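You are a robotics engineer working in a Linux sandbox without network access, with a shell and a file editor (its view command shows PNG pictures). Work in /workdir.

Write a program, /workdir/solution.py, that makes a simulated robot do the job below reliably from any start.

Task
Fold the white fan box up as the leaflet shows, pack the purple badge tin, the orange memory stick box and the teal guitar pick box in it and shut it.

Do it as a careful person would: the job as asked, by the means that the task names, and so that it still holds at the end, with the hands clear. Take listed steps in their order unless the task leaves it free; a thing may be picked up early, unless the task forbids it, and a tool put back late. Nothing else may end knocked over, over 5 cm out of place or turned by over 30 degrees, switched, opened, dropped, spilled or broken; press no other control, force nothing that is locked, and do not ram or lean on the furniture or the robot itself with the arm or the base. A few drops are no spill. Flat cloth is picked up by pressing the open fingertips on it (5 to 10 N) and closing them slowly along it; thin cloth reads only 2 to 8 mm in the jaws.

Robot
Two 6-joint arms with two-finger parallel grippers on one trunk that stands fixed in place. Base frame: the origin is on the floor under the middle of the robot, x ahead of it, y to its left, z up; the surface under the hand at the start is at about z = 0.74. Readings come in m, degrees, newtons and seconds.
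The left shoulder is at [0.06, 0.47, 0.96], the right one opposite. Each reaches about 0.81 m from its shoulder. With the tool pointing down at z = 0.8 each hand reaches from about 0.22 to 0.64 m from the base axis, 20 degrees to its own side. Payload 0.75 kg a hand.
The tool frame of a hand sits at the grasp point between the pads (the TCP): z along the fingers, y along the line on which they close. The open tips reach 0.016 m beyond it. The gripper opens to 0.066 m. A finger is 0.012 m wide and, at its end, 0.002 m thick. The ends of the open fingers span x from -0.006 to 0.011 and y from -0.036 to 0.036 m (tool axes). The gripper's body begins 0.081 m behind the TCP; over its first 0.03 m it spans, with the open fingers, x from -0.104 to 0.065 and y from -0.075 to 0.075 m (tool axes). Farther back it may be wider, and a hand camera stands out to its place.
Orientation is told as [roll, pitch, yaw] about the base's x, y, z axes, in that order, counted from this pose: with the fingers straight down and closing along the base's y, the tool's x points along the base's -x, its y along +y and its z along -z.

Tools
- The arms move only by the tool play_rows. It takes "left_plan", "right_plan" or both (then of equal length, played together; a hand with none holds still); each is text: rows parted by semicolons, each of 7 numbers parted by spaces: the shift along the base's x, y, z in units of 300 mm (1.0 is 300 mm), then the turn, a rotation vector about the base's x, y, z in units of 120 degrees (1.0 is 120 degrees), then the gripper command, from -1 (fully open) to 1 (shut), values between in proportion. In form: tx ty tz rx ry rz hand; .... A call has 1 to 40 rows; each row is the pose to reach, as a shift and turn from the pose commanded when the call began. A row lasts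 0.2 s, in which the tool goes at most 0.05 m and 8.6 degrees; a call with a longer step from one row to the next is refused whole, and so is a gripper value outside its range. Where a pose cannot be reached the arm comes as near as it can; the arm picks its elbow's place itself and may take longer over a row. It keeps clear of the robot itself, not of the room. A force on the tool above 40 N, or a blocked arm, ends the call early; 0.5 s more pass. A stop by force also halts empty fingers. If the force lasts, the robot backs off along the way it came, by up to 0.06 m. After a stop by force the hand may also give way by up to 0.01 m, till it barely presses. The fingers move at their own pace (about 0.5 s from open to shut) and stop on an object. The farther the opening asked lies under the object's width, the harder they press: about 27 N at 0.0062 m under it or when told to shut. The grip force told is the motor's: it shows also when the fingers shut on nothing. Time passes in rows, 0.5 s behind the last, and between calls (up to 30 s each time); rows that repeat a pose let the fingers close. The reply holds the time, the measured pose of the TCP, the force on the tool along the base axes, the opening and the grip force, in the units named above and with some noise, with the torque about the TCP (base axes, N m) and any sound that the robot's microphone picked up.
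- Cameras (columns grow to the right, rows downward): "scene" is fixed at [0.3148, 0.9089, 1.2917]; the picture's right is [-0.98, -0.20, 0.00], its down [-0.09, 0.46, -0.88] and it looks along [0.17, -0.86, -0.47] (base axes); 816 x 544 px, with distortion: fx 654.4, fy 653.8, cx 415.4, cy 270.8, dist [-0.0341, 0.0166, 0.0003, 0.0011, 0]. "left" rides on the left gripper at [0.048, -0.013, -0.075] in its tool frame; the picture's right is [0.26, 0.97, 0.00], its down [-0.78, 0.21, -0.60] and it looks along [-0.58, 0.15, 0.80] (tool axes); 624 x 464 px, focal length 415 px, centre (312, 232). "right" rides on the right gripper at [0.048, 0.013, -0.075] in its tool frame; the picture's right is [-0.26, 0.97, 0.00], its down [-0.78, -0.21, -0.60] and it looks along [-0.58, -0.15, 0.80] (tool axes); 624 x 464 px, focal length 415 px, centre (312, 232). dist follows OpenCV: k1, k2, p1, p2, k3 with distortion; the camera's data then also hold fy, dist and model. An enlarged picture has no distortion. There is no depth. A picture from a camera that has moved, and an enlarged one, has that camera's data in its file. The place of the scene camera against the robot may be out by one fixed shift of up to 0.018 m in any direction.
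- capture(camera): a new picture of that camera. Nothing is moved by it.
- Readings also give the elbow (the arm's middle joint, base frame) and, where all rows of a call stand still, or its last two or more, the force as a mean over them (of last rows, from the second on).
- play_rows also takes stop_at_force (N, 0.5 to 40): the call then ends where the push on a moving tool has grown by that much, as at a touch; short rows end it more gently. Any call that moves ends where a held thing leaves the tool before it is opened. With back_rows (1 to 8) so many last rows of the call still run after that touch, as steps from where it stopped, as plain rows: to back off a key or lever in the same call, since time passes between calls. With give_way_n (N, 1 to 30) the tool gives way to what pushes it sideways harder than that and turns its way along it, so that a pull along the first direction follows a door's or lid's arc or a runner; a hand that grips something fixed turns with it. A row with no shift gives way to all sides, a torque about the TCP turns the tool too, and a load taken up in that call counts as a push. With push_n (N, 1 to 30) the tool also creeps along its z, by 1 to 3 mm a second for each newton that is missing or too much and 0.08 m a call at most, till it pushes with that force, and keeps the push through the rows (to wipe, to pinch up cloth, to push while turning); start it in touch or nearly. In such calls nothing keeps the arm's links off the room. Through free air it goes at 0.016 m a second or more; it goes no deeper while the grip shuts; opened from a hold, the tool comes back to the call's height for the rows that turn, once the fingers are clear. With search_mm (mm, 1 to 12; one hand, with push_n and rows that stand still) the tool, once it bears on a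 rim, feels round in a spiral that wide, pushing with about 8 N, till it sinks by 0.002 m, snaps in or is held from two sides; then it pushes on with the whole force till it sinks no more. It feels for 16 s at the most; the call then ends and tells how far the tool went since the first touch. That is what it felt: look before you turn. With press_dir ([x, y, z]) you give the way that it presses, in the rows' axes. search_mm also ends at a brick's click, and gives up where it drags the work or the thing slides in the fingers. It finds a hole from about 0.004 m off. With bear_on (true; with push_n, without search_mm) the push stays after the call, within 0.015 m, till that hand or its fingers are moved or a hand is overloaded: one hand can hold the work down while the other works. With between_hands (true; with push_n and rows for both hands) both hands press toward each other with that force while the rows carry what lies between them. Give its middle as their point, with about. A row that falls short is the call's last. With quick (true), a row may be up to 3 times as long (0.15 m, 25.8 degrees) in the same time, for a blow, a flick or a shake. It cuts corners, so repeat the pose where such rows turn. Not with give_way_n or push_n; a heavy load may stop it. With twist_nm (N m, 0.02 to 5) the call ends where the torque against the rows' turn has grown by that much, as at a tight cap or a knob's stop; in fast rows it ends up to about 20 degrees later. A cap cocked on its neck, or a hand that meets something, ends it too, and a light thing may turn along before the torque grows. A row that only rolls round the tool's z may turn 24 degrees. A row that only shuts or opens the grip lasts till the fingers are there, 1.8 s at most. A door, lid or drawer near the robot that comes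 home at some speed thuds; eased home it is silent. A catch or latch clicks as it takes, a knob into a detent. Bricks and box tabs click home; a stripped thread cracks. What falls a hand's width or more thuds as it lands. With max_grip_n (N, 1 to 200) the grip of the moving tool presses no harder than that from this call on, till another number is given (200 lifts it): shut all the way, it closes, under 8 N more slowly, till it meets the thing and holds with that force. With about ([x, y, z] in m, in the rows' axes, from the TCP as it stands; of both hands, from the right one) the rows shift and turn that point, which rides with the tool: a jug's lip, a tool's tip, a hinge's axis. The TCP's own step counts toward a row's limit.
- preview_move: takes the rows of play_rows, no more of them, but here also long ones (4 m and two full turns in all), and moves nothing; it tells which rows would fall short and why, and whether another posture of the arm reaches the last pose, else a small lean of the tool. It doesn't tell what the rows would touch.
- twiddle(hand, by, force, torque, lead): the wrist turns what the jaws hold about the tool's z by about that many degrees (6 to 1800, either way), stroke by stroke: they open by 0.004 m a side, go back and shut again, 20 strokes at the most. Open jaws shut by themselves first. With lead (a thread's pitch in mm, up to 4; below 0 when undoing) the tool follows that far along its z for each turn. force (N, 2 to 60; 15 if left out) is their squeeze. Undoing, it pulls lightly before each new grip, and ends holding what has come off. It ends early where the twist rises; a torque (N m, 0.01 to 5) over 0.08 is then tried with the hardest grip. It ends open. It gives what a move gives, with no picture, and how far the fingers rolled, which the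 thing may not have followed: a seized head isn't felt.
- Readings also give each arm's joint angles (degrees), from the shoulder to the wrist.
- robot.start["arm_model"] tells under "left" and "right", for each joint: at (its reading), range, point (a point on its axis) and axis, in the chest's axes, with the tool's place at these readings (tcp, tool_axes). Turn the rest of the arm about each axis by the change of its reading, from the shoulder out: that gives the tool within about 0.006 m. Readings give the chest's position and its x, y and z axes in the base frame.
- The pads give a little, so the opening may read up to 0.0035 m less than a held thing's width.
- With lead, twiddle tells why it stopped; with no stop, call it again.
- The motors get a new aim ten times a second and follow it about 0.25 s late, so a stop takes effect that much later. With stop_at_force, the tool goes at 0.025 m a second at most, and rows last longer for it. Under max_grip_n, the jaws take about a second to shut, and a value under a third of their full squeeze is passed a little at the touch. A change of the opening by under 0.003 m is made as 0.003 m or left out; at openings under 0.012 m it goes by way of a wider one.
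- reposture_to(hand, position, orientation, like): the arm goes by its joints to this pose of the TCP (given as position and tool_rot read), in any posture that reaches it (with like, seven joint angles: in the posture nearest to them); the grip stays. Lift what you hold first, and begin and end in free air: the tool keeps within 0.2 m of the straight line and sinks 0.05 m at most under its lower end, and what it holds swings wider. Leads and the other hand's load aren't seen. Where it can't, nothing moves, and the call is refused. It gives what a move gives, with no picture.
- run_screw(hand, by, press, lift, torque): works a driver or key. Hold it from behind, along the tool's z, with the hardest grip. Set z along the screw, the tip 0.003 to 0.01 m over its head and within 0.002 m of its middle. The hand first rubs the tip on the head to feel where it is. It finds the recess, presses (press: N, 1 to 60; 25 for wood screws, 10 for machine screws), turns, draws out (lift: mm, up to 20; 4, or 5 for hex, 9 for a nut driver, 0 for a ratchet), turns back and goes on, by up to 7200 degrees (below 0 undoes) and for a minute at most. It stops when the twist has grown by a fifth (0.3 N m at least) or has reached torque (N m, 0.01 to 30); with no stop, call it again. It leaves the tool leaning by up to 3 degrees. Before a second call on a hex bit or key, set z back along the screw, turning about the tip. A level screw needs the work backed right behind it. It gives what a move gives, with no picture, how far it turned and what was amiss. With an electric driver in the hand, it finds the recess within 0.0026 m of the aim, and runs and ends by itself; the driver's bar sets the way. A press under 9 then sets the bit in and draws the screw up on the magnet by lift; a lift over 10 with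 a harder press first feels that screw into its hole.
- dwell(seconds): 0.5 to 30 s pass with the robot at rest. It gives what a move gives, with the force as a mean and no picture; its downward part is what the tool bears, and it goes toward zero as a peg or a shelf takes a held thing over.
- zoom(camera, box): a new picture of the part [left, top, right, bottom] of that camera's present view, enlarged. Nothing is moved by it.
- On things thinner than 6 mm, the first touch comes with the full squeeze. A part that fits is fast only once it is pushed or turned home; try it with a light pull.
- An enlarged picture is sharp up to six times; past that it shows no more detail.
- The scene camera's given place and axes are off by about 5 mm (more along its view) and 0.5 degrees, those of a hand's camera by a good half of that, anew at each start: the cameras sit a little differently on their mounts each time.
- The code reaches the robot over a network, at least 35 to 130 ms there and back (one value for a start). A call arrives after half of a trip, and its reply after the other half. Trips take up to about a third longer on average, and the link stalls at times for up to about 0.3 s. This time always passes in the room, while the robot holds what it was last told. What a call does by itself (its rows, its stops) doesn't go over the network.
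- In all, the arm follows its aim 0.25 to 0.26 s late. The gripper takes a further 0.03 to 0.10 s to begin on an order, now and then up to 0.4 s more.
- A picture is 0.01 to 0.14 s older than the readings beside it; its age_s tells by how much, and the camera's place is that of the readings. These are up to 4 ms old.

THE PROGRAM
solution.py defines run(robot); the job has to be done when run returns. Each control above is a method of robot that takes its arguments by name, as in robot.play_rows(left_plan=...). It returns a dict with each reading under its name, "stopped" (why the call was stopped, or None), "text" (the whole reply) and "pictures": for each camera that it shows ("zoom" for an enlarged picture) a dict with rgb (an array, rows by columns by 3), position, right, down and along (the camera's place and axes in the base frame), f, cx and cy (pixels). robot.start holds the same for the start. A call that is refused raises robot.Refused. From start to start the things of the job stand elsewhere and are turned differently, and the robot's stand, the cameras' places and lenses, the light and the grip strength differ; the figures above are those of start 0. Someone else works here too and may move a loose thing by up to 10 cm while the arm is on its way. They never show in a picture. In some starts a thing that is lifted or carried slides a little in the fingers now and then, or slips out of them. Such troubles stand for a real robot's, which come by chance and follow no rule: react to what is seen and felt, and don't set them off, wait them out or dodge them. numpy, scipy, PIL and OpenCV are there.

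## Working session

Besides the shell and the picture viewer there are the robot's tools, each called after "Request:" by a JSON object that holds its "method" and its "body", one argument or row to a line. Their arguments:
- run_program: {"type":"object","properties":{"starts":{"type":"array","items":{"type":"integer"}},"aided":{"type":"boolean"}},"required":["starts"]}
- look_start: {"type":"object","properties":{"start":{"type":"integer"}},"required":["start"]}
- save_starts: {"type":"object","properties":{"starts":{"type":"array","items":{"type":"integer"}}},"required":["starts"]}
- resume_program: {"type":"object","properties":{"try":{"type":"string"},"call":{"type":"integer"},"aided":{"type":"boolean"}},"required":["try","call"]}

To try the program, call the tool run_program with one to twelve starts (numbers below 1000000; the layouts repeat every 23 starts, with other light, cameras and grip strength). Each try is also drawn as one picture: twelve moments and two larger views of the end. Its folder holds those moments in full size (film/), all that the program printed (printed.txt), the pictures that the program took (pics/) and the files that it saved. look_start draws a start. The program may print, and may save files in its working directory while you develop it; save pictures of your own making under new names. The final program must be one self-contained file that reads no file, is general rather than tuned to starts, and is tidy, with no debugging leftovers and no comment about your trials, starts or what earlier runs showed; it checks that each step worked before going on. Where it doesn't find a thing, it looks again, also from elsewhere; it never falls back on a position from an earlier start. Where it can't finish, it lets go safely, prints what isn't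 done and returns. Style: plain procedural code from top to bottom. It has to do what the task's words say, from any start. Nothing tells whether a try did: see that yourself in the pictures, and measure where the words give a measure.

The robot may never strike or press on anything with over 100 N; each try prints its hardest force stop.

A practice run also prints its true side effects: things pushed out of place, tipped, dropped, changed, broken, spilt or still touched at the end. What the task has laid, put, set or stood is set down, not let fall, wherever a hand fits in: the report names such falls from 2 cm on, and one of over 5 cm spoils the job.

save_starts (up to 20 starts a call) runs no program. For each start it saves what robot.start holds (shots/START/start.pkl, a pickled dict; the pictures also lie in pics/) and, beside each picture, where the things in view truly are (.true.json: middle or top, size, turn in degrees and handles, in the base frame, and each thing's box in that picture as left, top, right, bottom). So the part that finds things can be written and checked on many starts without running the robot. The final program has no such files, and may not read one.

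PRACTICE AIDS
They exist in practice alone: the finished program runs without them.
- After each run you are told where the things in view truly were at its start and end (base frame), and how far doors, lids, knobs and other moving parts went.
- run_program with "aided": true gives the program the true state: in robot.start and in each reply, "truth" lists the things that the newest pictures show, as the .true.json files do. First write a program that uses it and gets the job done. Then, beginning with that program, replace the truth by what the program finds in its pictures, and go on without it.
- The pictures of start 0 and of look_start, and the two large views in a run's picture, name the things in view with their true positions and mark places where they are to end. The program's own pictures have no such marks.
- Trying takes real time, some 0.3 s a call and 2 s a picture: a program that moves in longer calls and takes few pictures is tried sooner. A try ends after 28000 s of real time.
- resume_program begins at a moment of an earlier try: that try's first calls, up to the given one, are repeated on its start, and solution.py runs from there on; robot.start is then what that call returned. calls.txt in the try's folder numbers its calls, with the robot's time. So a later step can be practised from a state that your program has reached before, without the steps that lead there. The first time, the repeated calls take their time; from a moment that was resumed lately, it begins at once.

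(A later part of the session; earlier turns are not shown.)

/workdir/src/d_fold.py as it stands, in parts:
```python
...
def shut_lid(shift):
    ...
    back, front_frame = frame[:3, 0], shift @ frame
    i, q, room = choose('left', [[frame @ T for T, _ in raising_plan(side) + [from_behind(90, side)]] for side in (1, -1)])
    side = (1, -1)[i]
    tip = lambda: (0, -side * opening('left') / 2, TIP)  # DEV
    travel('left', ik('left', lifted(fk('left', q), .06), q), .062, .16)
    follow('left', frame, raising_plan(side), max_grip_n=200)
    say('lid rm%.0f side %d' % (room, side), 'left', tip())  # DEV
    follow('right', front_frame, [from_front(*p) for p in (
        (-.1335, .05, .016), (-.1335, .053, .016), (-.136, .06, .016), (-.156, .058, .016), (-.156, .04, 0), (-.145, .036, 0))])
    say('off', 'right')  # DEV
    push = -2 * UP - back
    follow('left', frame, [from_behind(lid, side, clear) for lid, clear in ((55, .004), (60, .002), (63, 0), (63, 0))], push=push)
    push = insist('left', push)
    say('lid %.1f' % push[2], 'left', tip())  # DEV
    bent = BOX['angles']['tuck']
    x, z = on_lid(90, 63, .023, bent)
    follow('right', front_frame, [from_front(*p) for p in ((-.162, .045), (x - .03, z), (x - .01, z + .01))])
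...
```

```bash
cd /workdir && cat src/f_job.py src/z_dev.py dev/build.py dev/m1.py dev/m2.py
```

```text
# ---------------------------------------------------------------- the job

FOR_SIDES, FOR_FRONT, FOR_WINGS, FOR_LID = (.41, .343, -110), (.40, .39, 170), (.35, .365, -110), (.385, .185, -18)
TO_TABS = (.40, .38, -150), (.40, .37, -110), (.395, .225, -90)


def angle(*names):
    return sum(BOX['angles'][name] for name in names)


def do(step, *args, **options):
    """Do a step; if the box turns out to lie elsewhere, find it and begin the step again."""
    for _ in range(4):
        try:
            result = step(*args, **options)
            BOX['confirmed'] = False
            return result
        except Moved:
            print('MOVED')  # DEV
            before = BOX['pose']
            survey()
            BOX['confirmed'] = apart(before, BOX['pose'])[0] < .008
    raise Stuck('the box keeps moving')


def lay_out():
    """Bring the flat blank to where its sides are folded. While it is turned, the wing that is pushed stays well on the table."""
    def to_turn():
        return (FOR_SIDES[2] - heading(BOX['pose'][:, 0]) + 180) % 360 - 180
    height = .0025
    for _ in range(24):
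        before = to_turn()
        turn = np.clip(before, -45, 45) * (abs(before) > 4)
        spot = place(*FOR_SIDES)[:3, 3] + BOX['pose'][:3, 3] - nudged(turn)[:3, 3]
        spot[0] = max(spot[0], .33 - BOX['pose'][0, :2] @ [np.sign(turn) * .135, .18])
        if np.linalg.norm(spot - BOX['pose'][:3, 3]) > (.025 if turn else .012):
            drag('left', spot)
            survey()
        elif turn:
            free = do(nudge, 'left', turn, height)
            survey()
            height += .0009 if not free else -.0007 if (before - to_turn()) / turn < .4 else 0
        else:
            return
        say('brought %.1f' % (height * 1000))  # DEV
    raise Stuck('the flat box does not move')


def bring(station):
    """Carry the box to where the next folds are made."""
    goal = place(*station)
    for _ in range(6):
        distance, turn = apart(BOX['pose'], goal)
        if distance < .014 and turn < 5:
            return
        do(carry, 'left', between(BOX['pose'], goal, min(1, 100 / max(turn, 1))))
        survey()
        say('brought')  # DEV
    raise Stuck('the box does not move')


def keep_hold():
    """See that the right hand holds the lid down on the table."""
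    if ARM['right'].get('lost') or not ARM['right']['push'].any():
        let_go('right')
        hold('right', 0, .255, 35, 90)


def stand_up(name, enough, least, along=0.0):
    """Pinch a side wall or a wing again and again, until it stays upright."""
    u = EDGES[name][1] / 2000
    for _ in range(9):
        before = angle(name)
        if before > enough:
            break
        do(pinch, 'left', name, 165 if along == 0 else 170, along, 42 if before > 50 and along == 0 else 38)
        survey([(name, before - 5, min(before + 55, 105))], u, along)
    if angle(name) < least:
        raise Stuck('a side wall or a wing does not stay up')


def raise_sides():
    lay_out()
    for name in ('sideL', 'sideR'):
        stand_up(name, 83, 77)


def fold_ears():
    bring(FOR_FRONT)
    do(calibrate, 'right', (.1, .24), 7)
    survey([(name, -25, 15) for name in PANELS if 'ear' in name])
    for name in ('back_earL', 'back_earR', 'front_earL', 'front_earR'):
        for _ in range(3):
            if angle(name) > 74:
                break
            keep_hold()
            do(fold_ear, 'left', name, 165)
            survey([(name, angle(name) - 5, 100)], *np.sign(PANELS[name][3][0]) * .04)
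        if angle(name) < 68:
            raise Stuck('an ear does not stay in')


def crease_front():
    """Bend the three creases of the front wall beforehand, so that it rolls over where it should."""
    for _ in range(5):
        if angle('top', 'inner') > 42:
            break
        keep_hold()
        do(pinch, 'left', 'inner', 88)
        survey([('inner', angle('inner') - 5, 70)], v=-.1)
        BOX['angles'].update(top=.22 * angle('top', 'inner'), inner=.78 * angle('top', 'inner'))
    keep_hold()
    do(bend_strip, 'left')
    BOX['angles']['inner'] = 45
    survey([('top', 10, 50)], v=-.1)
    for _ in range(5):
        if angle('front') > 33:
            break
        keep_hold()
        do(pinch, 'left', 'front', 76)
        survey([('front', angle('front') - 5, 60)], v=-.08)


def fold_front():
    """Roll the front wall over the ears and press its tabs home. It springs open again if they have not caught."""
    for _ in range(4):
        bring(FOR_FRONT)
        keep_hold()
        do(roll_front)
        seated = False
        if .005 < opening('left') < .013:
            let_go('right')
            park('right')
            haul([place(*station) for station in TO_TABS])
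            seated = seat_tabs()
            park('right')
            haul([place(*FOR_WINGS)])
        unclamp()
        if seated:
            BOX['angles'].update(front=90, top=87, inner=93)
            survey()
            return
        BOX['angles'].update(dict.fromkeys(HELD_BY_FRONT, 85), top=37, inner=70)
        survey([('front', 42, 62)])
    raise Stuck('the front wall does not stay rolled')


def pack(name):
    """The left hand sets a good in the box. If it cannot take it from straight above, it is first brought nearer."""
    T = None
    for _ in range(10):
        T = find_good(name, T)
        if is_packed(name, T):
            return
        bring(FOR_WINGS)
        plan = plan_packing(name, T)
        h, G, goal = ('left', *plan) if plan else plan_relay(name, T, free_spot())
        taken = take(h, name, T, G)
        if taken is None:
            continue
        go_over(h, BOX['pose'] @ goal if plan else goal)
        try:
            if plan:
                refresh(h)
                goal = BOX['pose'] @ goal
            set_down(h, goal)
            T = goal @ inv(G)
        except Moved:
            go_over(h, taken)
            set_down(h, taken)
            survey()
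    raise Stuck('the %s does not get into the box' % name)


def fold_wings():
    make_way('left')
    bring(FOR_WINGS)
    for name in ('wingL', 'wingR'):
        stand_up(name, 87, 80, .18)


def fold_tuck():
    bring(FOR_LID)
    for _ in range(7):
        before = angle('tuck')
        if before > 56:
            break
        do(pinch, 'left', 'tuck', 85 if before < 38 else 104, most=30 if before < 38 else 34)
        survey([('tuck', before - 5, 80)], v=.2)
    if angle('tuck') < 45:
        raise Stuck('the tuck does not stay bent')


def raise_lid():
    do(lift_lid)
    views = survey([('back', angle('back'), angle('back'))], v=.1)
    likeliest(views, [dict(back=b, lid=l) for b in range(9, 40, 3) for l in range(2, 27, 3)])


def is_shut():
    """Look at the lid: it lies on the box, or it has sprung up again."""
    park('right')
    lying = [dict(back=b, lid=l, tuck=180 - l) for b in (89, 85) for l in range(90, 74, -3)]
    sprung = [dict(back=b, lid=l, tuck=t) for b in range(41, 60, 3) for l in range(32, 51, 3) for t in (15, 40, 65)]
    likeliest(survey([('back', 89, 89)]), lying + sprung)
    return angle('back', 'lid') > 150


def shut():
    for _ in range(3):
        shift = do(steady)
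        if angle('back', 'lid') < 10:
            raise_lid()
        STATE['shift'] = shift; save('sL')  # DEV
        shut_lid(shift)
        if is_shut():
            press_lid()
            if is_shut() and angle('back', 'lid') > 173:
                return
            break
    raise Stuck('the lid is not shut')


def get_ready():
    for h in HANDS:
        resync(h)
        park(h)
    for _ in range(3):
        find_blank()
        with suppress(Moved):
            calibrate('left', (-.08, .12))
            park('left')
            calibrate_scene()
            return
    raise Stuck('the box is not seen clearly')


def pack_goods():
    for name in GOODS:
        pack(name)


def stand_clear():
    """Let go of everything and take both hands out of the way."""
    for h in HANDS:
        with suppress(Stuck, STATE['robot'].Refused):
            move(h, [aim(h)] * 3, min(opening(h) + .012, OPEN))
            move(h, [lifted(aim(h), .05)])
        with suppress(Stuck, STATE['robot'].Refused):
            park(h)


STEPS = [get_ready, raise_sides, fold_ears, crease_front, fold_front, pack_goods, fold_wings, fold_tuck, shut]


def job(robot, first=0):
    for i, step in enumerate(STEPS):
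        if i < first:  # DEV
            continue  # DEV
        try:
            step()
            say('== ' + step.__name__); save('t%d' % (i + 1))  # DEV
        except (Stuck, Moved, robot.Refused) as why:
            print('Stopped: %s. Not done: %s.' % (why, ', '.join(s.__name__.replace('_', ' ') for s in STEPS[i:])))
            import traceback; traceback.print_exc(); save('tX')  # DEV
            break
    else:
        print('The box is folded, packed and shut.')
    stand_clear()
import pickle,re
np.set_printoptions(precision=2,suppress=True,linewidth=200)
VIEWS=[];LOG=[];LAST={}
def save_log():pickle.dump((LOG,ARM),open('log.pkl','wb'))
NAMES={'left side':'sideL','right side':'sideR','left front ear':'front_earL','right front ear':'front_earR','left back ear':'back_earL','right back ear':'back_earR','front wall':'front','wall top':'top','inner wall':'inner','back wall':'back','lid':'lid','left lid wing':'wingL','right lid wing':'wingR'}
SHORT={'sideL':'sL','sideR':'sR','front_earL':'feL','front_earR':'feR','back_earL':'beL','back_earR':'beR','front':'F','top':'T','inner':'I','back':'B','lid':'Lid','wingL':'wL','wingR':'wR','tuck':'tk'}
def true_state(tr=None):
    tr=tr or STATE['reply'].get('truth') or [];B=None;a={};tilt=0
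    for t in tr:
        if t['name']=='white fan box':B=pose(t['centre'][:2]+[t['centre'][2]-.0015],rot(UP,t['yaw']));tilt=t['tilt']
        elif 'now' in t and t['name'].startswith('white fan box'):a[NAMES.get(t['name'][14:],'tuck')]=t['now']
    return B,a,tilt
def fmt(a):return ' '.join('%s=%.0f'%(SHORT[k],a[k]) for k in SHORT if k in a)
def yaw_of(B):return np.degrees(np.arctan2(B[1,0],B[0,0]))
def say(tag='',h=None,off=(0,0,TIP)):
    B,a,tilt=true_state();r=STATE['reply']
    s='%s t%.0f'%(tag,r['time_s'])
    if B is not None and not h:s+=' box %.0f %.0f %.0f%s %s'%(B[0,3]*1000,B[1,3]*1000,yaw_of(B),' tilt %s'%tilt if tilt else '',fmt({k:x for k,x in a.items() if abs(x-LAST.get(k,0))>1.1}));LAST.update({k:x for k,x in a.items() if abs(x-LAST.get(k,0))>1.1})
    if h:s+=' '+fmt({k:x for k,x in a.items() if abs(x-BOX['angles'].get(k,0))>4 and (k in('back','lid','tuck') or BOX['angles']['tuck']<5)})
    if h and B is not None:s+=' @%s'%(apply(inv(BOX['pose']),B[:3,3])[:2]*1000).round()
    if h:s+=' | tip %s err %s F %s gap %.0f/%.0fN'%((apply(inv(BOX['pose'])@tool(h),off)*1000).round(),(inv(BOX['pose'])[:3,:3]@(apply(tool(h),off)-apply(aim(h),off))*1000).round(),(BOX['pose'][:3,:3].T@force(h)).round(0),opening(h)*1000,r[h+'_grip_force'])
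    s=re.sub(r'\[ +','[',re.sub(r'\. *','  ',s) if 0 else re.sub(r' +',' ',re.sub(r'\.(?!\d)','',s)))
    print(s)
def ncall():return STATE['robot']._n-1+STATE.get('n0',0)
def save(name='state'):
    STATE['nsaved']=ncall()
    STATE['scene']={**STATE['scene'],'rgb':np.zeros(STATE['scene']['rgb'].shape,'u1')}
    pickle.dump((ARM,BOX,SEEN,{k:v for k,v in STATE.items() if k not in('robot','reply')}),open(name+'.pkl','wb'))
    print('SAVED',name,'call',ncall())
def save_views():
    pickle.dump(([({k:v for k,v in w.items() if k!='channels'}|{'hidden':w['hidden'].astype('u1')},a,b,t) for w,a,b,t in VIEWS],ARM,SEEN,BOX),open('views.pkl','wb'))
def load(robot,blob):
    import base64,zlib
    a,b,s,st=pickle.loads(zlib.decompress(base64.b64decode(blob)))
    for h in HANDS:ARM[h].update(a[h])
    for h in HANDS:ARM[h].setdefault('push',np.zeros(3));ARM[h].setdefault('load',[])
    BOX.update(b);SEEN.update(s);STATE.update(st);STATE.update(robot=robot,reply=robot.start,n0=st.get('nsaved',38))
def overlay(view,name=None):
    C=inv(BOX['pose'])@view_pose(view);im=view['rgb'][...,::-1].copy();im[view['hidden']>0]//=2
    sm,n,kind=visible_edges(view,C,BOX['angles'],SAMPLES);px,_=project(view,C,model_points(sm,BOX['angles']))
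    for p,k in zip(px,kind):cv2.circle(im,tuple((p*16).astype(int)),18,(0,0,255) if k else (255,255,0),-1,cv2.LINE_AA,4)
    if name:cv2.imwrite('o_%03d_%s.png'%(ncall(),name),im)
    return im
def snap(r=.2,v=0):return look_from_afar(apply(BOX['pose'],[0,v,.04]),r)
def compare(tag,names=()):
    B,a,tilt=true_state();s=tag+' '+fmt({k:BOX['angles'][k] for k in names})
    if B is not None:
        e=inv(B)@BOX['pose'];s+=' |pe %.0f %.0f %.1f'%(e[0,3]*1000,e[1,3]*1000,yaw_of(e))
        bad={k:x for k,x in a.items() if abs(x-BOX['angles'][k])>2.5}
        if bad:s+=' TRUE '+' '.join('%s=%.0f(%.0f)'%(SHORT[k],x,BOX['angles'][k]) for k,x in bad.items())
    print(s)
def run(robot):
    if BLOB:load(robot,BLOB)
    else:set_up(robot)
    try:main(robot)
    finally:save();save_views();save_log()

def body_gap(ql,qr,gl=.03,gr=.03):
    from scipy.spatial import cKDTree
    def cloud(h,q,g):
        out=[];rng=np.random.default_rng(0)
        for b in arm_bodies(h,q,g):
            i=rng.integers(0,len(b),(600,3));w=rng.dirichlet([.4]*3,600);out.append(np.vstack([b,(b[i]*w[...,None]).sum(1)]))
        return np.vstack(out)
    return cKDTree(cloud('left',ql,gl)).query(cloud('right',qr,gr))[0].min()

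def rewind(n,hs=('left',)):
    STATE['n0']=n
    for h in hs:ARM[h].update(q=joints(h),sent=read_pose(h),lost=True,push=np.zeros(3),gap=opening(h))
def trace(tag,h,side,names=('front','top','inner'),frame=None):
    B,a,tilt=true_state();F=frame if frame is not None else crease_frame('front')
    p=apply(inv(F)@tool(h),[0,-side*opening(h)/2,TIP])*1000;f=F[:3,:3].T@force(h)
    print(tag,' '.join('%s=%.0f'%(SHORT[k],a[k]) for k in names if k in a),'tip %.1f %.1f lean %.0f gap %.1f/%.0f F %.0f %.0f'%(p[0],p[2],np.degrees(np.arcsin((inv(F)@tool(h))[0,2])),opening(h)*1000,STATE['reply'][h+'_grip_force'],f[0],f[2]))
def good_error(name,T):
    t=[t for t in STATE['reply'].get('truth') or [] if t['name'].endswith(name)]
    print(name[:5],(T[:3,3]*1000).round(),*([((T[:2,3]-t[0]['centre'][:2])*1000).round(),'%.0f'%((yaw_of(T)-t[0]['yaw']+90)%180-90)] if t else []))
import sys,glob,base64,zlib
# build.py experiment.py [state.pkl]
s=''.join(open(f).read() for f in sorted(glob.glob('/workdir/src/*.py')))
if len(sys.argv)>2:s+='\nBLOB=%r\n'%base64.b64encode(zlib.compress(open(glob.glob(sys.argv[2])[0],'rb').read()))
else:s+='\nBLOB=None\n'
s+=open(sys.argv[1]).read()
compile(s,'solution.py','exec');open('/workdir/solution.py','w').write(s)
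def main(robot):
    job(robot)
def main(robot):
    job(robot,5)
```

```bash
cd /workdir && cp -r src dev/src_086 && python3 - <<'E'
p='src/d_fold.py';s=open(p).read()
s=s.replace("""        (-.1335, .05, .016), (-.1335, .053, .016), (-.136, .06, .016), (-.156, .058, .016), (-.156, .04, 0), (-.145, .036, 0))])""","""        (-.1335, .05, .016), (-.1335, .053, .016), (-.136, .062, .016), (-.14, .064, .016), (-.163, .062, .016), (-.163, .06, .016),
        (-.163, .055, 0), (-.162, .04, 0), (-.16, .037, 0), (-.145, .036, 0))])""")
open(p,'w').write(s)
E
python3 dev/build.py dev/m1.py
```

```text
(no output)
```

Request:
{"method": "run_program", "body": {
  "starts": [1,2,3,4],
  "aided": true
}}

```text
start 1: the program ran to its end; ended at 1093 s after 660 calls; force stops 2, the hardest at 41 N; side effects: none; picture: runs/087_start1/film.png
truly, at the start (base frame, m): white fan box middle [0.438, 0.235, 0.741], turned -79.0 degrees; purple badge tin middle [0.374, -0.086, 0.758], turned -118.0 degrees; white fan box inside top [0.439, 0.235, 0.743], turned -79.0 degrees; orange memory stick box middle [0.422, -0.151, 0.757], turned -137.0 degrees; teal guitar pick box middle [0.491, -0.189, 0.757], turned -121.0 degrees; brown goods board middle [0.428, -0.143, 0.744], turned -130.0 degrees; white fan box right front ear middle [0.365, 0.11, 0.741], turned to -0.0 degrees (shut 90.0, open 0.0); white fan box wall top middle [0.322, 0.213, 0.741], turned to -0.0 degrees (shut 90.0, open 0.0); white fan box inner wall middle [0.297, 0.208, 0.741], turned to 0.0 degrees (shut 90.0, open 0.0); white fan box front wall middle [0.347, 0.218, 0.741], turned to -0.0 degrees (shut 90.0, open 0.0); white fan box right side middle [0.458, 0.128, 0.741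], turned to 0.0 degrees (shut 90.0, open 0.0); white fan box left front ear middle [0.325, 0.325, 0.741], turned to -0.0 degrees (shut 90.0, open 0.0); white fan box right back ear middle [0.548, 0.145, 0.741], turned to 0.0 degrees (shut 90.0, open 0.0); white fan box back wall middle [0.528, 0.252, 0.741], turned to -0.0 degrees (shut 90.0, open 0.0); white fan box left side middle [0.417, 0.342, 0.741], turned to 0.0 degrees (shut 90.0, open 0.0); white fan box left back ear middle [0.507, 0.359, 0.741], turned to 0.0 degrees (shut 90.0, open 0.0)
truly, at the end (base frame, m): white fan box middle [0.376, 0.173, 0.741], turned -20.0 degrees; white fan box left back ear middle [0.34, 0.256, 0.764], turned to 89.3 degrees (shut 90.0, open 0.0); white fan box left lid wing middle [0.301, 0.204, 0.77], turned to 93.0 degrees (shut 90.0, open 0.0); white fan box left side middle [0.294, 0.202, 0.764], turned to 89.1 degrees (shut 90.0, open 0.0); white fan box lid middle [0.378, 0.179, 0.787], turned to 92.3 degrees (shut 90.0, open 0.0); white fan box back wall middle [0.4, 0.239, 0.764], turned to 87.2 degrees (shut 90.0, open 0.0); white fan box wall top middle [0.353, 0.111, 0.787], turned to 81.7 degrees (shut 90.0, open 0.0); white fan box lid flap middle [0.356, 0.118, 0.769], turned to 87.1 degrees (shut 90.0, open 0.0); white fan box inner wall middle [0.354, 0.114, 0.765], turned to 97.3 degrees (shut 90.0, open 0.0); white fan box front wall middle [0.352, 0.108, 0.764], turned to 89.4 degrees (shut 90.0, open 0.0); white fan box right lid wing middle [0.453, 0.149, 0.77], turned to 93.2 degrees (shut 90.0, open 0.0); white fan box right side middle [0.457, 0.143, 0.764], turned to 89.1 degrees (shut 90.0, open 0.0); brown goods board middle [0.428, -0.143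, 0.744], turned -130.0 degrees
truly, parts that move: white fan box right front ear turns from 90 (shut) to 0 (open) degrees: -0 at the start, -26.7 to 156.8 on the way, 89.6 at the end; white fan box wall top turns from 90 (shut) to 0 (open) degrees: -0 at the start, -0 to 84.7 on the way, 81.7 at the end; white fan box inner wall turns from 90 (shut) to 0 (open) degrees: 0 at the start, 0 to 121.5 on the way, 97.3 at the end; white fan box front wall turns from 90 (shut) to 0 (open) degrees: -0 at the start, -0.1 to 91.1 on the way, 89.4 at the end; white fan box right side turns from 90 (shut) to 0 (open) degrees: 0 at the start, 0 to 148.9 on the way, 89.1 at the end; white fan box left front ear turns from 90 (shut) to 0 (open) degrees: -0 at the start, -29 to 154.3 on the way, 89.6 at the end; white fan box right back ear turns from 90 (shut) to 0 (open) degrees: 0 at the start, -26.9 to 155 on the way, 89.3 at the end; white fan box back wall turns from 90 (shut) to 0 (open) degrees: -0 at the start, -0.8 to 90.6 on the way, 87.2 at the end
43 box 375 177 -19 
r0.87/2 r0.83/1 tk 0>54 rm25 an21 (56/9) t955 T=82 I=97 tk=51 @[-5 -14] | tip [-1 223 4] err [-3 1 1] F [-13 3 32] gap 50/9N
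  sv 0.82 0.86 [75.] tk=22 |pe 7 14 1.0 TRUE T=82(87)
r0.89/2 r0.84/0 tk 22>85 rm25 an28 (60/8) t973 tk=92 @[-6 -14] | tip [-0 215 4] err [-3 -1 0] F [-9 2 26] gap 39/0N
  sv 0.81 0.81 [72.] tk=41 |pe 7 14 0.8 TRUE tk=46(41) T=82(87)
r0.75/2 r0.72/0 tk 41>104 rm25 an33 (50/1) t989 tk=127 @[-5 -13] | tip [-1 208 4] err [-4 -5 -0] F [-12 1 28] gap 29/0N
  sv 0.80 0.82 [81.] tk=66 |pe 7 14 1.7 TRUE T=82(87)
== fold_tuck t996 box 376 174 -20 tk=66
SAVED t8 call 615
r0.40/7 steady rm14 t1008 @[-7 -12] | tip [-35 -75 42] err [-1 -3 -4] F [1 11 4] gap 12/8N
r0.96/1 lifted rm23 gap 40 t1017 Lid=26 tk=55 @[-6 -14] | tip [42 88 179] err [-1 3 1] F [-7 5 4] gap 2/33N
  sv 0.77 0.83 [171.] B=24 |pe 7 13 1.6 TRUE T=82(88) I=97(93)
  lk 242 first -64 B=24 Lid=14 |pe 7 13 1.6 TRUE T=82(88) I=97(93)
SAVED sL call 629
lid rm20 side 1 t1036 B=91 Lid=48 @[-8 -14] | tip [-23 34 81] err [-1 6 -1] F [5 3 -3] gap 61/0N
off t1040 B=91 Lid=48 @[-8 -15] | tip [-34 -83 30] err [0 -4 -6] F [-1 -12 3] gap 0/11N
lid -2.0 t1041 B=91 Lid=65 @[-9 -15] | tip [-24 24 70] err [-2 3 -3] F [-3 0 4] gap 62/0N
at tuck t1043 B=91 Lid=65 @[-9 -15] | tip [-34 -80 98] err [1 -2 -5] F [-1 -9 1] gap 0/12N
turned t1046 B=84 Lid=73 tk=117 @[-8 -14] | tip [-33 -56 79] err [1 -2 -3] F [-2 -14 3] gap 0/12N
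in t1048 B=87 Lid=83 tk=111 @[-8 -12] | tip [-33 -62 53] err [1 -1 -2] F [1 1 0] gap 0/11N
-2.0 t1048 B=87 Lid=83 tk=111 @[-8 -12] | tip [-23 21 58] err [-0 5 -0] F [-4 6 6] gap 62/0N
out t1050 B=87 Lid=84 tk=92 @[-8 -14] | tip [-23 18 58] err [-0 1 -1] F [-2 1 1] gap 62/0N
down t1052 B=88 Lid=92 tk=87 @[-8 -15] | tip [-23 16 49] err [-1 1 -2] F [-3 1 6] gap 62/0N
  sv 0.71 0.77 [74.] B=88 |pe 9 14 1.2 TRUE Lid=92(88) beL=89(83) T=82(88) tk=87(92) I=97(93) beR=89(82)
  lk 87 first 75 B=89 Lid=87 tk=93 |pe 9 14 1.2 TRUE Lid=92(87) beL=89(83) T=82(88) tk=87(93) I=97(93) beR=89(82)
ENDED stopped in row 11 (left hand): the force on the tool changed by as muc
pressed t1073 Lid=92 tk=87 @[-9 -14] | tip [-5 -38 50] err [0 0 0] F [-0 1 3] gap 49/0N
  sv 0.72 0.74 [64.] B=87 |pe 9 14 1.5 TRUE T=82(88) Lid=92(88) tk=87(93) I=97(93) beL=89(82)
  lk 88 first 84 B=89 Lid=87 tk=93 |pe 9 14 1.5 TRUE T=82(88) Lid=92(87) tk=87(93) I=97(93) beL=89(82)
== shut t1080 box 376 173 -20 beL=89 B=87 Lid=92 tk=87
SAVED t9 call 654
The box is folded, packed and shut.
SAVED state call 660

start 2: the program ran to its end; ended at 782 s after 477 calls; force stops 0; side effects: none; picture: runs/087_start2/film.png
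truly, at the start (base frame, m): white fan box middle [0.523, 0.173, 0.741], turned 3.0 degrees; purple badge tin middle [0.491, -0.126, 0.758], turned 162.0 degrees; white fan box inside top [0.523, 0.175, 0.743], turned 3.0 degrees; orange memory stick box middle [0.435, -0.183, 0.757], turned 143.0 degrees; teal guitar pick box middle [0.409, -0.258, 0.757], turned 159.0 degrees; white fan box left side middle [0.414, 0.168, 0.741], turned to 0.0 degrees (shut 90.0, open 0.0); brown goods board middle [0.443, -0.188, 0.744], turned 150.0 degrees; white fan box left front ear middle [0.42, 0.074, 0.741], turned to -0.0 degrees (shut 90.0, open 0.0); white fan box left back ear middle [0.41, 0.259, 0.741], turned to 0.0 degrees (shut 90.0, open 0.0); white fan box front wall middle [0.528, 0.082, 0.741], turned to -0.0 degrees (shut 90.0, open 0.0); white fan box wall top middle [0.53, 0.056, 0.741], turned to -0.0 degrees (shut 90.0, open 0.0); white fan box inner wall middle [0.531, 0.031, 0.741], turned to 0.0 degrees (shut 90.0, open 0.0); white fan box back wall middle [0.518, 0.265, 0.741], turned to -0.0 degrees (shut 90.0, open 0.0); white fan box left lid wing middle [0.415, 0.349, 0.741], turned to 0.0 degrees (shut 90.0, open 0.0); white fan box right side middle [0.632, 0.179, 0.741], turned to 0.0 degrees (shut 90.0, open 0.0); white fan box lid middle [0.514, 0.351, 0.741], turned to 0.0 degrees (shut 90.0, open 0.0)
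truly, at the end (base frame, m): white fan box middle [0.386, 0.31, 0.742], turned 165.0 degrees; purple badge tin middle [0.491, -0.126, 0.758], turned 162.0 degrees; white fan box inside top [0.386, 0.309, 0.743], turned 165.0 degrees; orange memory stick box middle [0.435, -0.183, 0.757], turned 143.0 degrees; teal guitar pick box middle [0.409, -0.258, 0.757], turned 159.0 degrees; white fan box inner wall middle [0.412, 0.408, 0.796], turned to 40.4 degrees (shut 90.0, open 0.0); white fan box right side middle [0.3, 0.333, 0.764], turned to 84.0 degrees (shut 90.0, open 0.0); white fan box right front ear middle [0.345, 0.393, 0.767], turned to 83.2 degrees (shut 90.0, open 0.0); white fan box right back ear middle [0.307, 0.26, 0.766], turned to 82.8 degrees (shut 90.0, open 0.0); white fan box wall top middle [0.413, 0.414, 0.772], turned to 30.9 degrees (shut 90.0, open 0.0); white fan box front wall middle [0.408, 0.395, 0.755], turned to 36.9 degrees (shut 90.0, open 0.0); white fan box left front ear middle [0.462, 0.363, 0.766], turned to 82.5 degrees (shut 90.0, open 0.0); white fan box left back ear middle [0.43, 0.228, 0.766], turned to 81.9 degrees (shut 90.0, open 0.0); white fan box left side middle [0.472, 0.288, 0.764], turned to 85.6 degrees (shut 90.0, open 0.0); white fan box back wall middle [0.363, 0.222, 0.742], turned to -0.0 degrees (shut 90.0, open 0.0); white fan box right lid wing middle [0.245, 0.16, 0.742], turned to 0.1 degrees (shut 90.0, open 0.0)
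truly, parts that move: white fan box left side turns from 90 (shut) to 0 (open) degrees: 0 at the start, 0 to 150.1 on the way, 85.6 at the end; white fan box left front ear turns from 90 (shut) to 0 (open) degrees: -0 at the start, -30.7 to 155.8 on the way, 82.5 at the end; white fan box left back ear turns from 90 (shut) to 0 (open) degrees: 0 at the start, -31 to 154.5 on the way, 81.9 at the end; white fan box front wall turns from 90 (shut) to 0 (open) degrees: -0 at the start, -0.1 to 74.3 on the way, 36.9 at the end; white fan box wall top turns from 90 (shut) to 0 (open) degrees: -0 at the start, -0 to 64.6 on the way, 30.9 at the end; white fan box inner wall turns from 90 (shut) to 0 (open) degrees: 0 at the start, 0 to 76.5 on the way, 40.4 at the end; white fan box back wall turns from 90 (shut) to 0 (open) degrees: -0 at the start, -0.7 to 0.1 on the way, -0 at the end; white fan box left lid wing turns from 90 (shut) to 0 (open) degrees: 0 at the start, 0 to 0 on the way, 0 at the end
1 -3] | tip [-1 -65 5] err [2 0 1] F [11 -5 31] gap 50/8N
  sv 0.84 0.75 [65.] F=20 |pe 3 3 -0.5 TRUE I=40(45) T=31(24)
r0.73/1 r0.94/0 ENDED stopped in row 9 (left hand): the held thing left the tool; the comman
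ENDED stopped in row 2 (left hand): the held thing left the tool; the comman
F 24>76 rm24 an15 (60/8) t633 F=70 T=35 I=40 @[-2 -3] | tip [-2 -58 5] err [1 -2 0] F [7 -7 23] gap 46/0N
  sv 0.82 0.78 [54.] F=38 |pe 3 2 -0.5 TRUE I=40(45) T=31(25)
== crease_front t641 box 399 399 172 sR=84 F=36 T=31 I=40
SAVED t4 call 381
r0.75/1 roll rm25 t652 T=33 @[-3 77] | tip [-35 -45 15] err [2 3 -3] F [-1 1 2] gap 23/0N
shut t655 T=31 I=40 @[-3 77] | tip [-35 -65 17] err [2 1 -3] F [0 0 -1] gap 0/22N
LOST 0.28
  sv 0.82 0.54 [-14.] F=49 |pe 3 3 -0.7 TRUE I=40(70)
r0.98/1 carried rm25 t674 F=36 T=31 I=40 @[-0 -4] | tip [-92 -1 80] err [1 -1 -3] F [-1 -1 -5] gap 28/0N
  sv 0.75 0.74 []  |pe 2 4 -0.6 TRUE I=40(71) T=31(38) F=36(50)
brought t676 box 401 394 171 feL=83
r0.54/3 roll rm25 t688 F=35 T=33 I=43 @[-3 77] | tip [-36 -45 15] err [1 3 -3] F [-1 -0 2] gap 23/0N
shut t691 F=35 T=31 I=40 @[-3 78] | tip [-35 -66 16] err [2 0 -3] F [1 0 -2] gap 0/23N
LOST 0.23
  sv 0.83 0.62 [-13.] F=40 |pe 3 3 -0.9 TRUE I=40(70)
r0.93/1 carried rm25 t710 F=36 T=31 I=40 @[-0 -4] | tip [-90 -0 79] err [2 -0 -4] F [0 -0 -4] gap 28/0N
  sv 0.69 0.73 []  |pe 3 3 -0.4 TRUE I=40(71) T=31(37)
brought t712 box 401 394 171 
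r0.72/1 roll rm25 t724 I=44 @[-2 77] | tip [-36 -45 14] err [1 4 -4] F [-1 -0 3] gap 23/0N
shut t726 T=31 I=40 @[-1 78] | tip [-35 -66 17] err [2 0 -3] F [1 0 -1] gap 0/23N
LOST 0.30
  sv 0.84 0.56 [-13.] F=49 |pe 2 3 -0.9 TRUE I=40(70)
r0.98/1 carried rm25 t746 F=36 T=31 I=40 @[-1 -4] | tip [-92 -0 80] err [1 -0 -3] F [0 1 -5] gap 28/0N
  sv 0.74 0.72 []  |pe 3 4 -0.7 TRUE I=40(70) T=31(37) F=36(50)
brought t748 box 402 394 171 
r0.58/3 roll rm25 t760 F=34 I=45 @[-3 76] | tip [-36 -45 15] err [1 3 -3] F [-3 -0 2] gap 23/0N
shut t763 F=34 T=31 I=40 @[-3 77] | tip [-35 -66 17] err [3 -0 -3] F [1 -0 -2] gap 0/22N
LOST 0.30
  sv 0.84 0.54 [-14.] F=50 |pe 3 3 -1.1 TRUE I=40(70)
Stopped: the front wall does not stay rolled. Not done: fold front, pack goods, fold wings, fold tuck, shut.
Traceback (most recent call last):
  File "solution.py", line 1847, in job
    step()
    ~~~~^^
  File "solution.py", line 1731, in fold_front
    raise Stuck('the front wall does not stay rolled')
<run_path>.Stuck: the front wall does not stay rolled
SAVED tX call 471
SAVED state call 477

start 3: the program ran to its end; ended at 403 s after 261 calls; force stops 0; side effects: none; picture: runs/087_start3/film.png
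truly, at the start (base frame, m): white fan box middle [0.421, 0.29, 0.741], turned -91.0 degrees; purple badge tin middle [0.438, -0.018, 0.758], turned -167.0 degrees; white fan box inside top [0.422, 0.29, 0.743], turned -91.0 degrees; orange memory stick box middle [0.42, -0.096, 0.757], turned 174.0 degrees; teal guitar pick box middle [0.437, -0.174, 0.757], turned -170.0 degrees; white fan box right front ear middle [0.324, 0.182, 0.741], turned to -0.0 degrees (shut 90.0, open 0.0); white fan box front wall middle [0.329, 0.291, 0.741], turned to -0.0 degrees (shut 90.0, open 0.0); white fan box wall top middle [0.303, 0.292, 0.741], turned to -0.0 degrees (shut 90.0, open 0.0); brown goods board middle [0.43, -0.096, 0.744], turned -179.0 degrees; white fan box right side middle [0.419, 0.18, 0.741], turned to 0.0 degrees (shut 90.0, open 0.0); white fan box inner wall middle [0.277, 0.292, 0.741], turned to 0.0 degrees (shut 90.0, open 0.0); white fan box right back ear middle [0.51, 0.179, 0.741], turned to 0.0 degrees (shut 90.0, open 0.0); white fan box left front ear middle [0.328, 0.4, 0.741], turned to -0.0 degrees (shut 90.0, open 0.0); white fan box back wall middle [0.512, 0.288, 0.741], turned to -0.0 degrees (shut 90.0, open 0.0); white fan box left side middle [0.423, 0.399, 0.741], turned to 0.0 degrees (shut 90.0, open 0.0); white fan box left back ear middle [0.514, 0.397, 0.741], turned to 0.0 degrees (shut 90.0, open 0.0)
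truly, at the end (base frame, m): white fan box middle [0.44, 0.324, 0.742], turned -102.0 degrees; purple badge tin middle [0.438, -0.018, 0.758], turned -167.0 degrees; white fan box inside top [0.441, 0.323, 0.743], turned -102.0 degrees; orange memory stick box middle [0.42, -0.096, 0.757], turned 174.0 degrees; teal guitar pick box middle [0.437, -0.174, 0.757], turned -170.0 degrees; white fan box left front ear middle [0.368, 0.436, 0.763], turned to -8.6 degrees (shut 90.0, open 0.0); white fan box inner wall middle [0.3, 0.355, 0.742], turned to 0.0 degrees (shut 90.0, open 0.0); white fan box wall top middle [0.325, 0.349, 0.742], turned to 0.0 degrees (shut 90.0, open 0.0); white fan box front wall middle [0.35, 0.343, 0.742], turned to 0.0 degrees (shut 90.0, open 0.0); white fan box left side middle [0.459, 0.412, 0.764], turned to 80.3 degrees (shut 90.0, open 0.0); white fan box right front ear middle [0.324, 0.238, 0.742], turned to 0.0 degrees (shut 90.0, open 0.0); white fan box right side middle [0.416, 0.217, 0.742], turned to 0.2 degrees (shut 90.0, open 0.0); white fan box left back ear middle [0.549, 0.396, 0.763], turned to -8.8 degrees (shut 90.0, open 0.0); white fan box back wall middle [0.529, 0.304, 0.741], turned to -0.0 degrees (shut 90.0, open 0.0); brown goods board middle [0.43, -0.096, 0.744], turned -179.0 degrees; white fan box right back ear middle [0.505, 0.198, 0.742], turned to 0.0 degrees (shut 90.0, open 0.0)
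truly, parts that move: white fan box right front ear turns from 90 (shut) to 0 (open) degrees: -0 at the start, -0 to -0 on the way, 0 at the end; white fan box front wall turns from 90 (shut) to 0 (open) degrees: -0 at the start, -0 to 0.1 on the way, 0 at the end; white fan box wall top turns from 90 (shut) to 0 (open) degrees: -0 at the start, -0 to -0 on the way, 0 at the end; white fan box right side turns from 90 (shut) to 0 (open) degrees: 0 at the start, 0 to 0.2 on the way, 0.2 at the end; white fan box inner wall turns from 90 (shut) to 0 (open) degrees: 0 at the start, 0 to 0 on the way, 0 at the end; white fan box right back ear turns from 90 (shut) to 0 (open) degrees: 0 at the start, 0 to 0 on the way, 0 at the end; white fan box left front ear turns from 90 (shut) to 0 (open) degrees: -0 at the start, -24.5 to -0 on the way, -8.6 at the end; white fan box back wall turns from 90 (shut) to 0 (open) degrees: -0 at the start, -0 to -0 on the way, -0 at the end
N
  sv 0.86 0.79 [99.] sL=82 |pe 8 -1 -1.5 TRUE feL=-9(0) beL=-9(0)
r0.76/1 r0.78/0 sL 82>165 rm22 an42 (48/0) t234 sL=118 feL=-9 beL=-9 @[7 4] | tip [-59 3 13] err [-14 0 9] F [-2 -7 5] gap 10/1N
  sv 0.87 0.81 [102.] sL=81 |pe 9 -3 -1.5 TRUE feL=-9(0) beL=-9(0)
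r0.99/1 r0.98/0 sR 0>55 rm25 an15 (49/0) t251 feL=-9 beL=-9 @[-10 2] | tip [37 0 10] err [-38 -2 4] F [-0 0 3] gap 46/0N
  sv 0.80 0.79 [112.] sR=0 |pe 10 -3 -1.5 TRUE feL=-9(0) beL=-9(0)
r0.97/1 r0.98/0 sR 0>55 rm25 an15 (49/0) t269 feL=-9 beL=-9 @[-10 2] | tip [35 -1 8] err [-39 -3 3] F [1 -1 3] gap 49/0N
  sv 0.79 0.79 [110.] sR=0 |pe 10 -2 -1.5 TRUE feL=-9(0) beL=-9(0)
r0.99/0 r0.98/0 sR 0>55 rm25 an15 (50/0) t286 feL=-9 beL=-9 @[-10 2] | tip [37 -1 10] err [-37 -3 5] F [0 -1 3] gap 48/0N
  sv 0.81 0.80 [111.] sR=0 |pe 10 -3 -1.5 TRUE feL=-9(0) beL=-9(0)
r1.00/0 r1.00/0 sR 0>55 rm25 an15 (50/0) t303 feL=-9 beL=-9 @[-10 2] | tip [37 2 10] err [-38 -1 5] F [0 2 2] gap 46/0N
  sv 0.80 0.80 [110.] sR=0 |pe 10 -3 -1.5 TRUE feL=-9(0) beL=-9(0)
r0.99/1 r1.00/0 sR 0>55 rm25 an15 (50/0) t320 feL=-9 beL=-9 @[-10 2] | tip [37 1 10] err [-38 -2 4] F [0 1 2] gap 46/0N
  sv 0.81 0.80 [110.] sR=0 |pe 10 -3 -1.5 TRUE feL=-9(0) beL=-9(0)
r1.00/1 r0.98/0 sR 0>55 rm25 an15 (49/0) t337 feL=-9 beL=-9 @[-10 2] | tip [36 2 9] err [-38 -1 5] F [1 2 2] gap 49/0N
  sv 0.81 0.82 [111.] sR=0 |pe 10 -3 -1.5 TRUE feL=-9(0) beL=-9(0)
r1.00/1 r0.99/0 sR 0>55 rm25 an15 (49/0) t354 feL=-9 beL=-9 @[-10 2] | tip [37 1 9] err [-37 -2 5] F [-0 -0 3] gap 49/0N
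  sv 0.80 0.80 [111.] sR=0 |pe 10 -3 -1.5 TRUE feL=-9(0) beL=-9(0)
r0.99/0 r1.00/0 sR 0>55 rm25 an15 (49/0) t371 feL=-9 beL=-9 @[-10 2] | tip [36 1 8] err [-37 -1 4] F [-0 1 3] gap 49/0N
  sv 0.80 0.80 [108.] sR=0 |pe 10 -3 -1.5 TRUE feL=-9(0) beL=-9(0)
r0.99/1 r0.99/0 sR 0>55 rm25 an15 (49/0) t388 feL=-9 beL=-9 @[-10 2] | tip [37 2 10] err [-37 -1 6] F [-0 1 1] gap 49/0N
  sv 0.82 0.81 [108.] sR=0 |pe 10 -3 -1.5 TRUE feL=-9(0) beL=-9(0)
Stopped: a side wall or a wing does not stay up. Not done: raise sides, fold ears, crease front, fold front, pack goods, fold wings, fold tuck, shut.
Traceback (most recent call last):
  File "solution.py", line 1847, in job
    step()
    ~~~~^^
  File "solution.py", line 1671, in raise_sides
    stand_up(name, 83, 77)
    ~~~~~~~~^^^^^^^^^^^^^^
  File "solution.py", line 1665, in stand_up
    raise Stuck('a side wall or a wing does not stay up')
<run_path>.Stuck: a side wall or a wing does not stay up
SAVED tX call 255
SAVED state call 261

start 4: the program ran to its end; ended at 1149 s after 677 calls; force stops 2, the hardest at 40 N; side effects: none; picture: runs/087_start4/film.png
truly, at the start (base frame, m): white fan box middle [0.446, 0.179, 0.741], turned -59.0 degrees; purple badge tin middle [0.446, -0.276, 0.758], turned 47.0 degrees; white fan box inside top [0.447, 0.18, 0.743], turned -59.0 degrees; orange memory stick box middle [0.418, -0.201, 0.757], turned 28.0 degrees; teal guitar pick box middle [0.36, -0.146, 0.757], turned 44.0 degrees; brown goods board middle [0.41, -0.207, 0.744], turned 35.0 degrees; white fan box inner wall middle [0.323, 0.106, 0.741], turned to 0.0 degrees (shut 90.0, open 0.0); white fan box wall top middle [0.344, 0.119, 0.741], turned to -0.0 degrees (shut 90.0, open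 0.0); white fan box front wall middle [0.367, 0.132, 0.741], turned to -0.0 degrees (shut 90.0, open 0.0); white fan box left front ear middle [0.309, 0.225, 0.741], turned to -0.0 degrees (shut 90.0, open 0.0); white fan box right front ear middle [0.42, 0.037, 0.741], turned to -0.0 degrees (shut 90.0, open 0.0); white fan box left side middle [0.39, 0.273, 0.741], turned to 0.0 degrees (shut 90.0, open 0.0); white fan box right side middle [0.501, 0.085, 0.741], turned to 0.0 degrees (shut 90.0, open 0.0); yellow kids t-shirt middle [0.683, -0.286, 0.772], its own corners (two of the hem, then the upper outer ends) [[0.604, -0.29, 0.741], [0.676, -0.282, 0.741], [0.732, -0.384, 0.741], [0.628, -0.209, 0.741]], the middle of its top edge [0.767, -0.308, 0.745], 20% lying open; white fan box back wall middle [0.525, 0.226, 0.741], turned to -0.0 degrees (shut 90.0, open 0.0); white fan box left back ear middle [0.469, 0.319, 0.741], turned to 0.0 degrees (shut 90.0, open 0.0)
truly, at the end (base frame, m): white fan box middle [0.388, 0.171, 0.741], turned -17.0 degrees; white fan box left back ear middle [0.348, 0.252, 0.764], turned to 89.3 degrees (shut 90.0, open 0.0); white fan box left lid wing middle [0.311, 0.199, 0.77], turned to 92.2 degrees (shut 90.0, open 0.0); white fan box back wall middle [0.408, 0.238, 0.764], turned to 87.2 degrees (shut 90.0, open 0.0); white fan box left side middle [0.305, 0.196, 0.764], turned to 89.1 degrees (shut 90.0, open 0.0); white fan box lid middle [0.39, 0.178, 0.787], turned to 92.7 degrees (shut 90.0, open 0.0); brown goods board middle [0.41, -0.207, 0.744], turned 35.0 degrees; white fan box wall top middle [0.368, 0.108, 0.787], turned to 89.4 degrees (shut 90.0, open 0.0); white fan box left front ear middle [0.313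, 0.125, 0.764], turned to 89.6 degrees (shut 90.0, open 0.0); white fan box lid flap middle [0.371, 0.116, 0.769], turned to 86.6 degrees (shut 90.0, open 0.0); white fan box inner wall middle [0.369, 0.111, 0.764], turned to 89.9 degrees (shut 90.0, open 0.0); white fan box right lid wing middle [0.468, 0.151, 0.77], turned to 88.3 degrees (shut 90.0, open 0.0); white fan box front wall middle [0.367, 0.105, 0.764], turned to 89.3 degrees (shut 90.0, open 0.0); white fan box right side middle [0.471, 0.145, 0.764], turned to 89.2 degrees (shut 90.0, open 0.0)
truly, parts that move: white fan box inner wall turns from 90 (shut) to 0 (open) degrees: 0 at the start, 0 to 105.8 on the way, 89.9 at the end; white fan box wall top turns from 90 (shut) to 0 (open) degrees: -0 at the start, -0 to 102 on the way, 89.4 at the end; white fan box front wall turns from 90 (shut) to 0 (open) degrees: -0 at the start, -0.1 to 90.7 on the way, 89.3 at the end; white fan box left front ear turns from 90 (shut) to 0 (open) degrees: -0 at the start, -31.9 to 157 on the way, 89.6 at the end; white fan box right front ear turns from 90 (shut) to 0 (open) degrees: -0 at the start, -32.5 to 158.4 on the way, 89.6 at the end; white fan box left side turns from 90 (shut) to 0 (open) degrees: 0 at the start, 0 to 150.4 on the way, 89.1 at the end; white fan box right side turns from 90 (shut) to 0 (open) degrees: 0 at the start, 0 to 150.5 on the way, 89.2 at the end; white fan box back wall turns from 90 (shut) to 0 (open) degrees: -0 at the start, -0.7 to 90.6 on the way, 87.2 at the end
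=88
SAVED t7 call 586
r0.85/3 carried rm24 t994 @[7 8] | tip [-92 1 81] err [0 1 -2] F [-0 -0 -5] gap 28/0N
  sv 0.74 0.73 []  |pe -8 -3 -0.3 TRUE I=90(93)
brought t996 box 394 191 -18 
r0.83/1 r0.83/0 tk 0>50 rm25 an18 (53/8) t1008 tk=47 @[8 3] | tip [2 225 3] err [-1 -0 -0] F [-11 2 30] gap 48/8N
  sv 0.71 0.75 [75.] tk=21 |pe -7 -2 -0.3
r0.90/1 r0.85/1 tk 21>85 rm25 an25 (58/8) t1026 tk=88 @[8 2] | tip [3 217 4] err [0 -1 -0] F [-8 2 22] gap 39/0N
  sv 0.70 0.70 [76.] tk=43 |pe -7 -1 -0.4
r0.79/1 r0.78/1 tk 43>104 rm25 an33 (50/1) t1042 tk=116 @[8 2] | tip [1 209 3] err [-1 -3 -1] F [-11 1 25] gap 29/0N
  sv 0.71 0.70 [58.] tk=59 |pe -7 -2 -0.6
== fold_tuck t1049 box 394 188 -18 tk=59
SAVED t8 call 632
r0.78/2 steady rm13 t1061 @[6 -2] | tip [-26 -72 44] err [-0 -3 -3] F [1 6 2] gap 10/10N
r0.64/3 lifted rm20 gap 48 t1070 Lid=25 tk=54 @[8 -1] | tip [44 93 180] err [2 6 0] F [-10 6 4] gap 2/28N
  sv 0.73 0.56 [22.] B=22 |pe -6 -3 0.1 TRUE F=89(93) I=90(93) Lid=8(15)
  lk 149 first -37 B=27 Lid=2 |pe -6 -3 0.1 TRUE F=89(93) I=90(93) Lid=8(2)
SAVED sL call 646
lid rm18 side 1 t1091 B=91 Lid=44 @[7 2] | tip [-21 36 80] err [1 8 -2] F [4 2 -2] gap 62/0N
off t1094 B=91 Lid=38 @[6 -7] | tip [-25 -82 30] err [1 -4 -6] F [-2 -13 4] gap 0/8N
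lid -2.0 t1095 B=91 Lid=56 @[6 -7] | tip [-22 24 71] err [0 3 -2] F [-2 1 5] gap 62/1N
at tuck t1098 B=90 Lid=56 @[6 -7] | tip [-27 -80 97] err [-0 -3 -7] F [-0 -13 0] gap 0/8N
turned t1100 B=90 Lid=55 tk=116 @[6 -7] | tip [-26 -53 78] err [-0 -1 -5] F [-2 -13 2] gap 0/8N
in t1108 B=91 Lid=70 tk=113 @[8 -8] | tip [-24 -61 50] err [2 -2 -5] F [0 5 -2] gap 0/8N
-9.6 t1108 B=91 Lid=70 tk=113 @[8 -8] | tip [-20 18 62] err [3 2 3] F [-6 4 17] gap 63/3N
out t1110 B=88 Lid=82 tk=93 @[7 -9] | tip [-21 18 55] err [1 2 -3] F [-2 1 6] gap 62/1N
down t1112 B=88 Lid=93 tk=87 @[5 -9] | tip [-23 17 48] err [-1 2 -3] F [-6 2 6] gap 62/1N
  sv 0.69 0.58 [24.] B=90 |pe -7 -4 -0.3 TRUE Lid=92(87) beL=89(83) B=87(90) tk=87(92) I=90(93) beR=89(84) F=89(93)
  lk 38 first 38 B=89 Lid=90 tk=90 |pe -7 -4 -0.3 TRUE beL=89(83) tk=87(90) I=90(93) beR=89(84) F=89(93)
pressed t1132 @[8 4] | tip [-1 -39 49] err [-1 1 1] F [-4 4 20] gap 49/0N
  sv 0.71 0.72 [49.] B=89 |pe -8 -5 -0.3 TRUE tk=87(90) I=90(93) F=89(93) beL=89(83)
  lk 68 first 68 B=89 Lid=90 tk=90 |pe -8 -5 -0.3 TRUE Lid=93(90) tk=87(90) I=90(93) F=89(93) beL=89(83)
== shut t1136 box 388 171 -17 beL=89 B=87 Lid=93 tk=87
SAVED t9 call 671
The box is folded, packed and shut.
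SAVED state call 677
```

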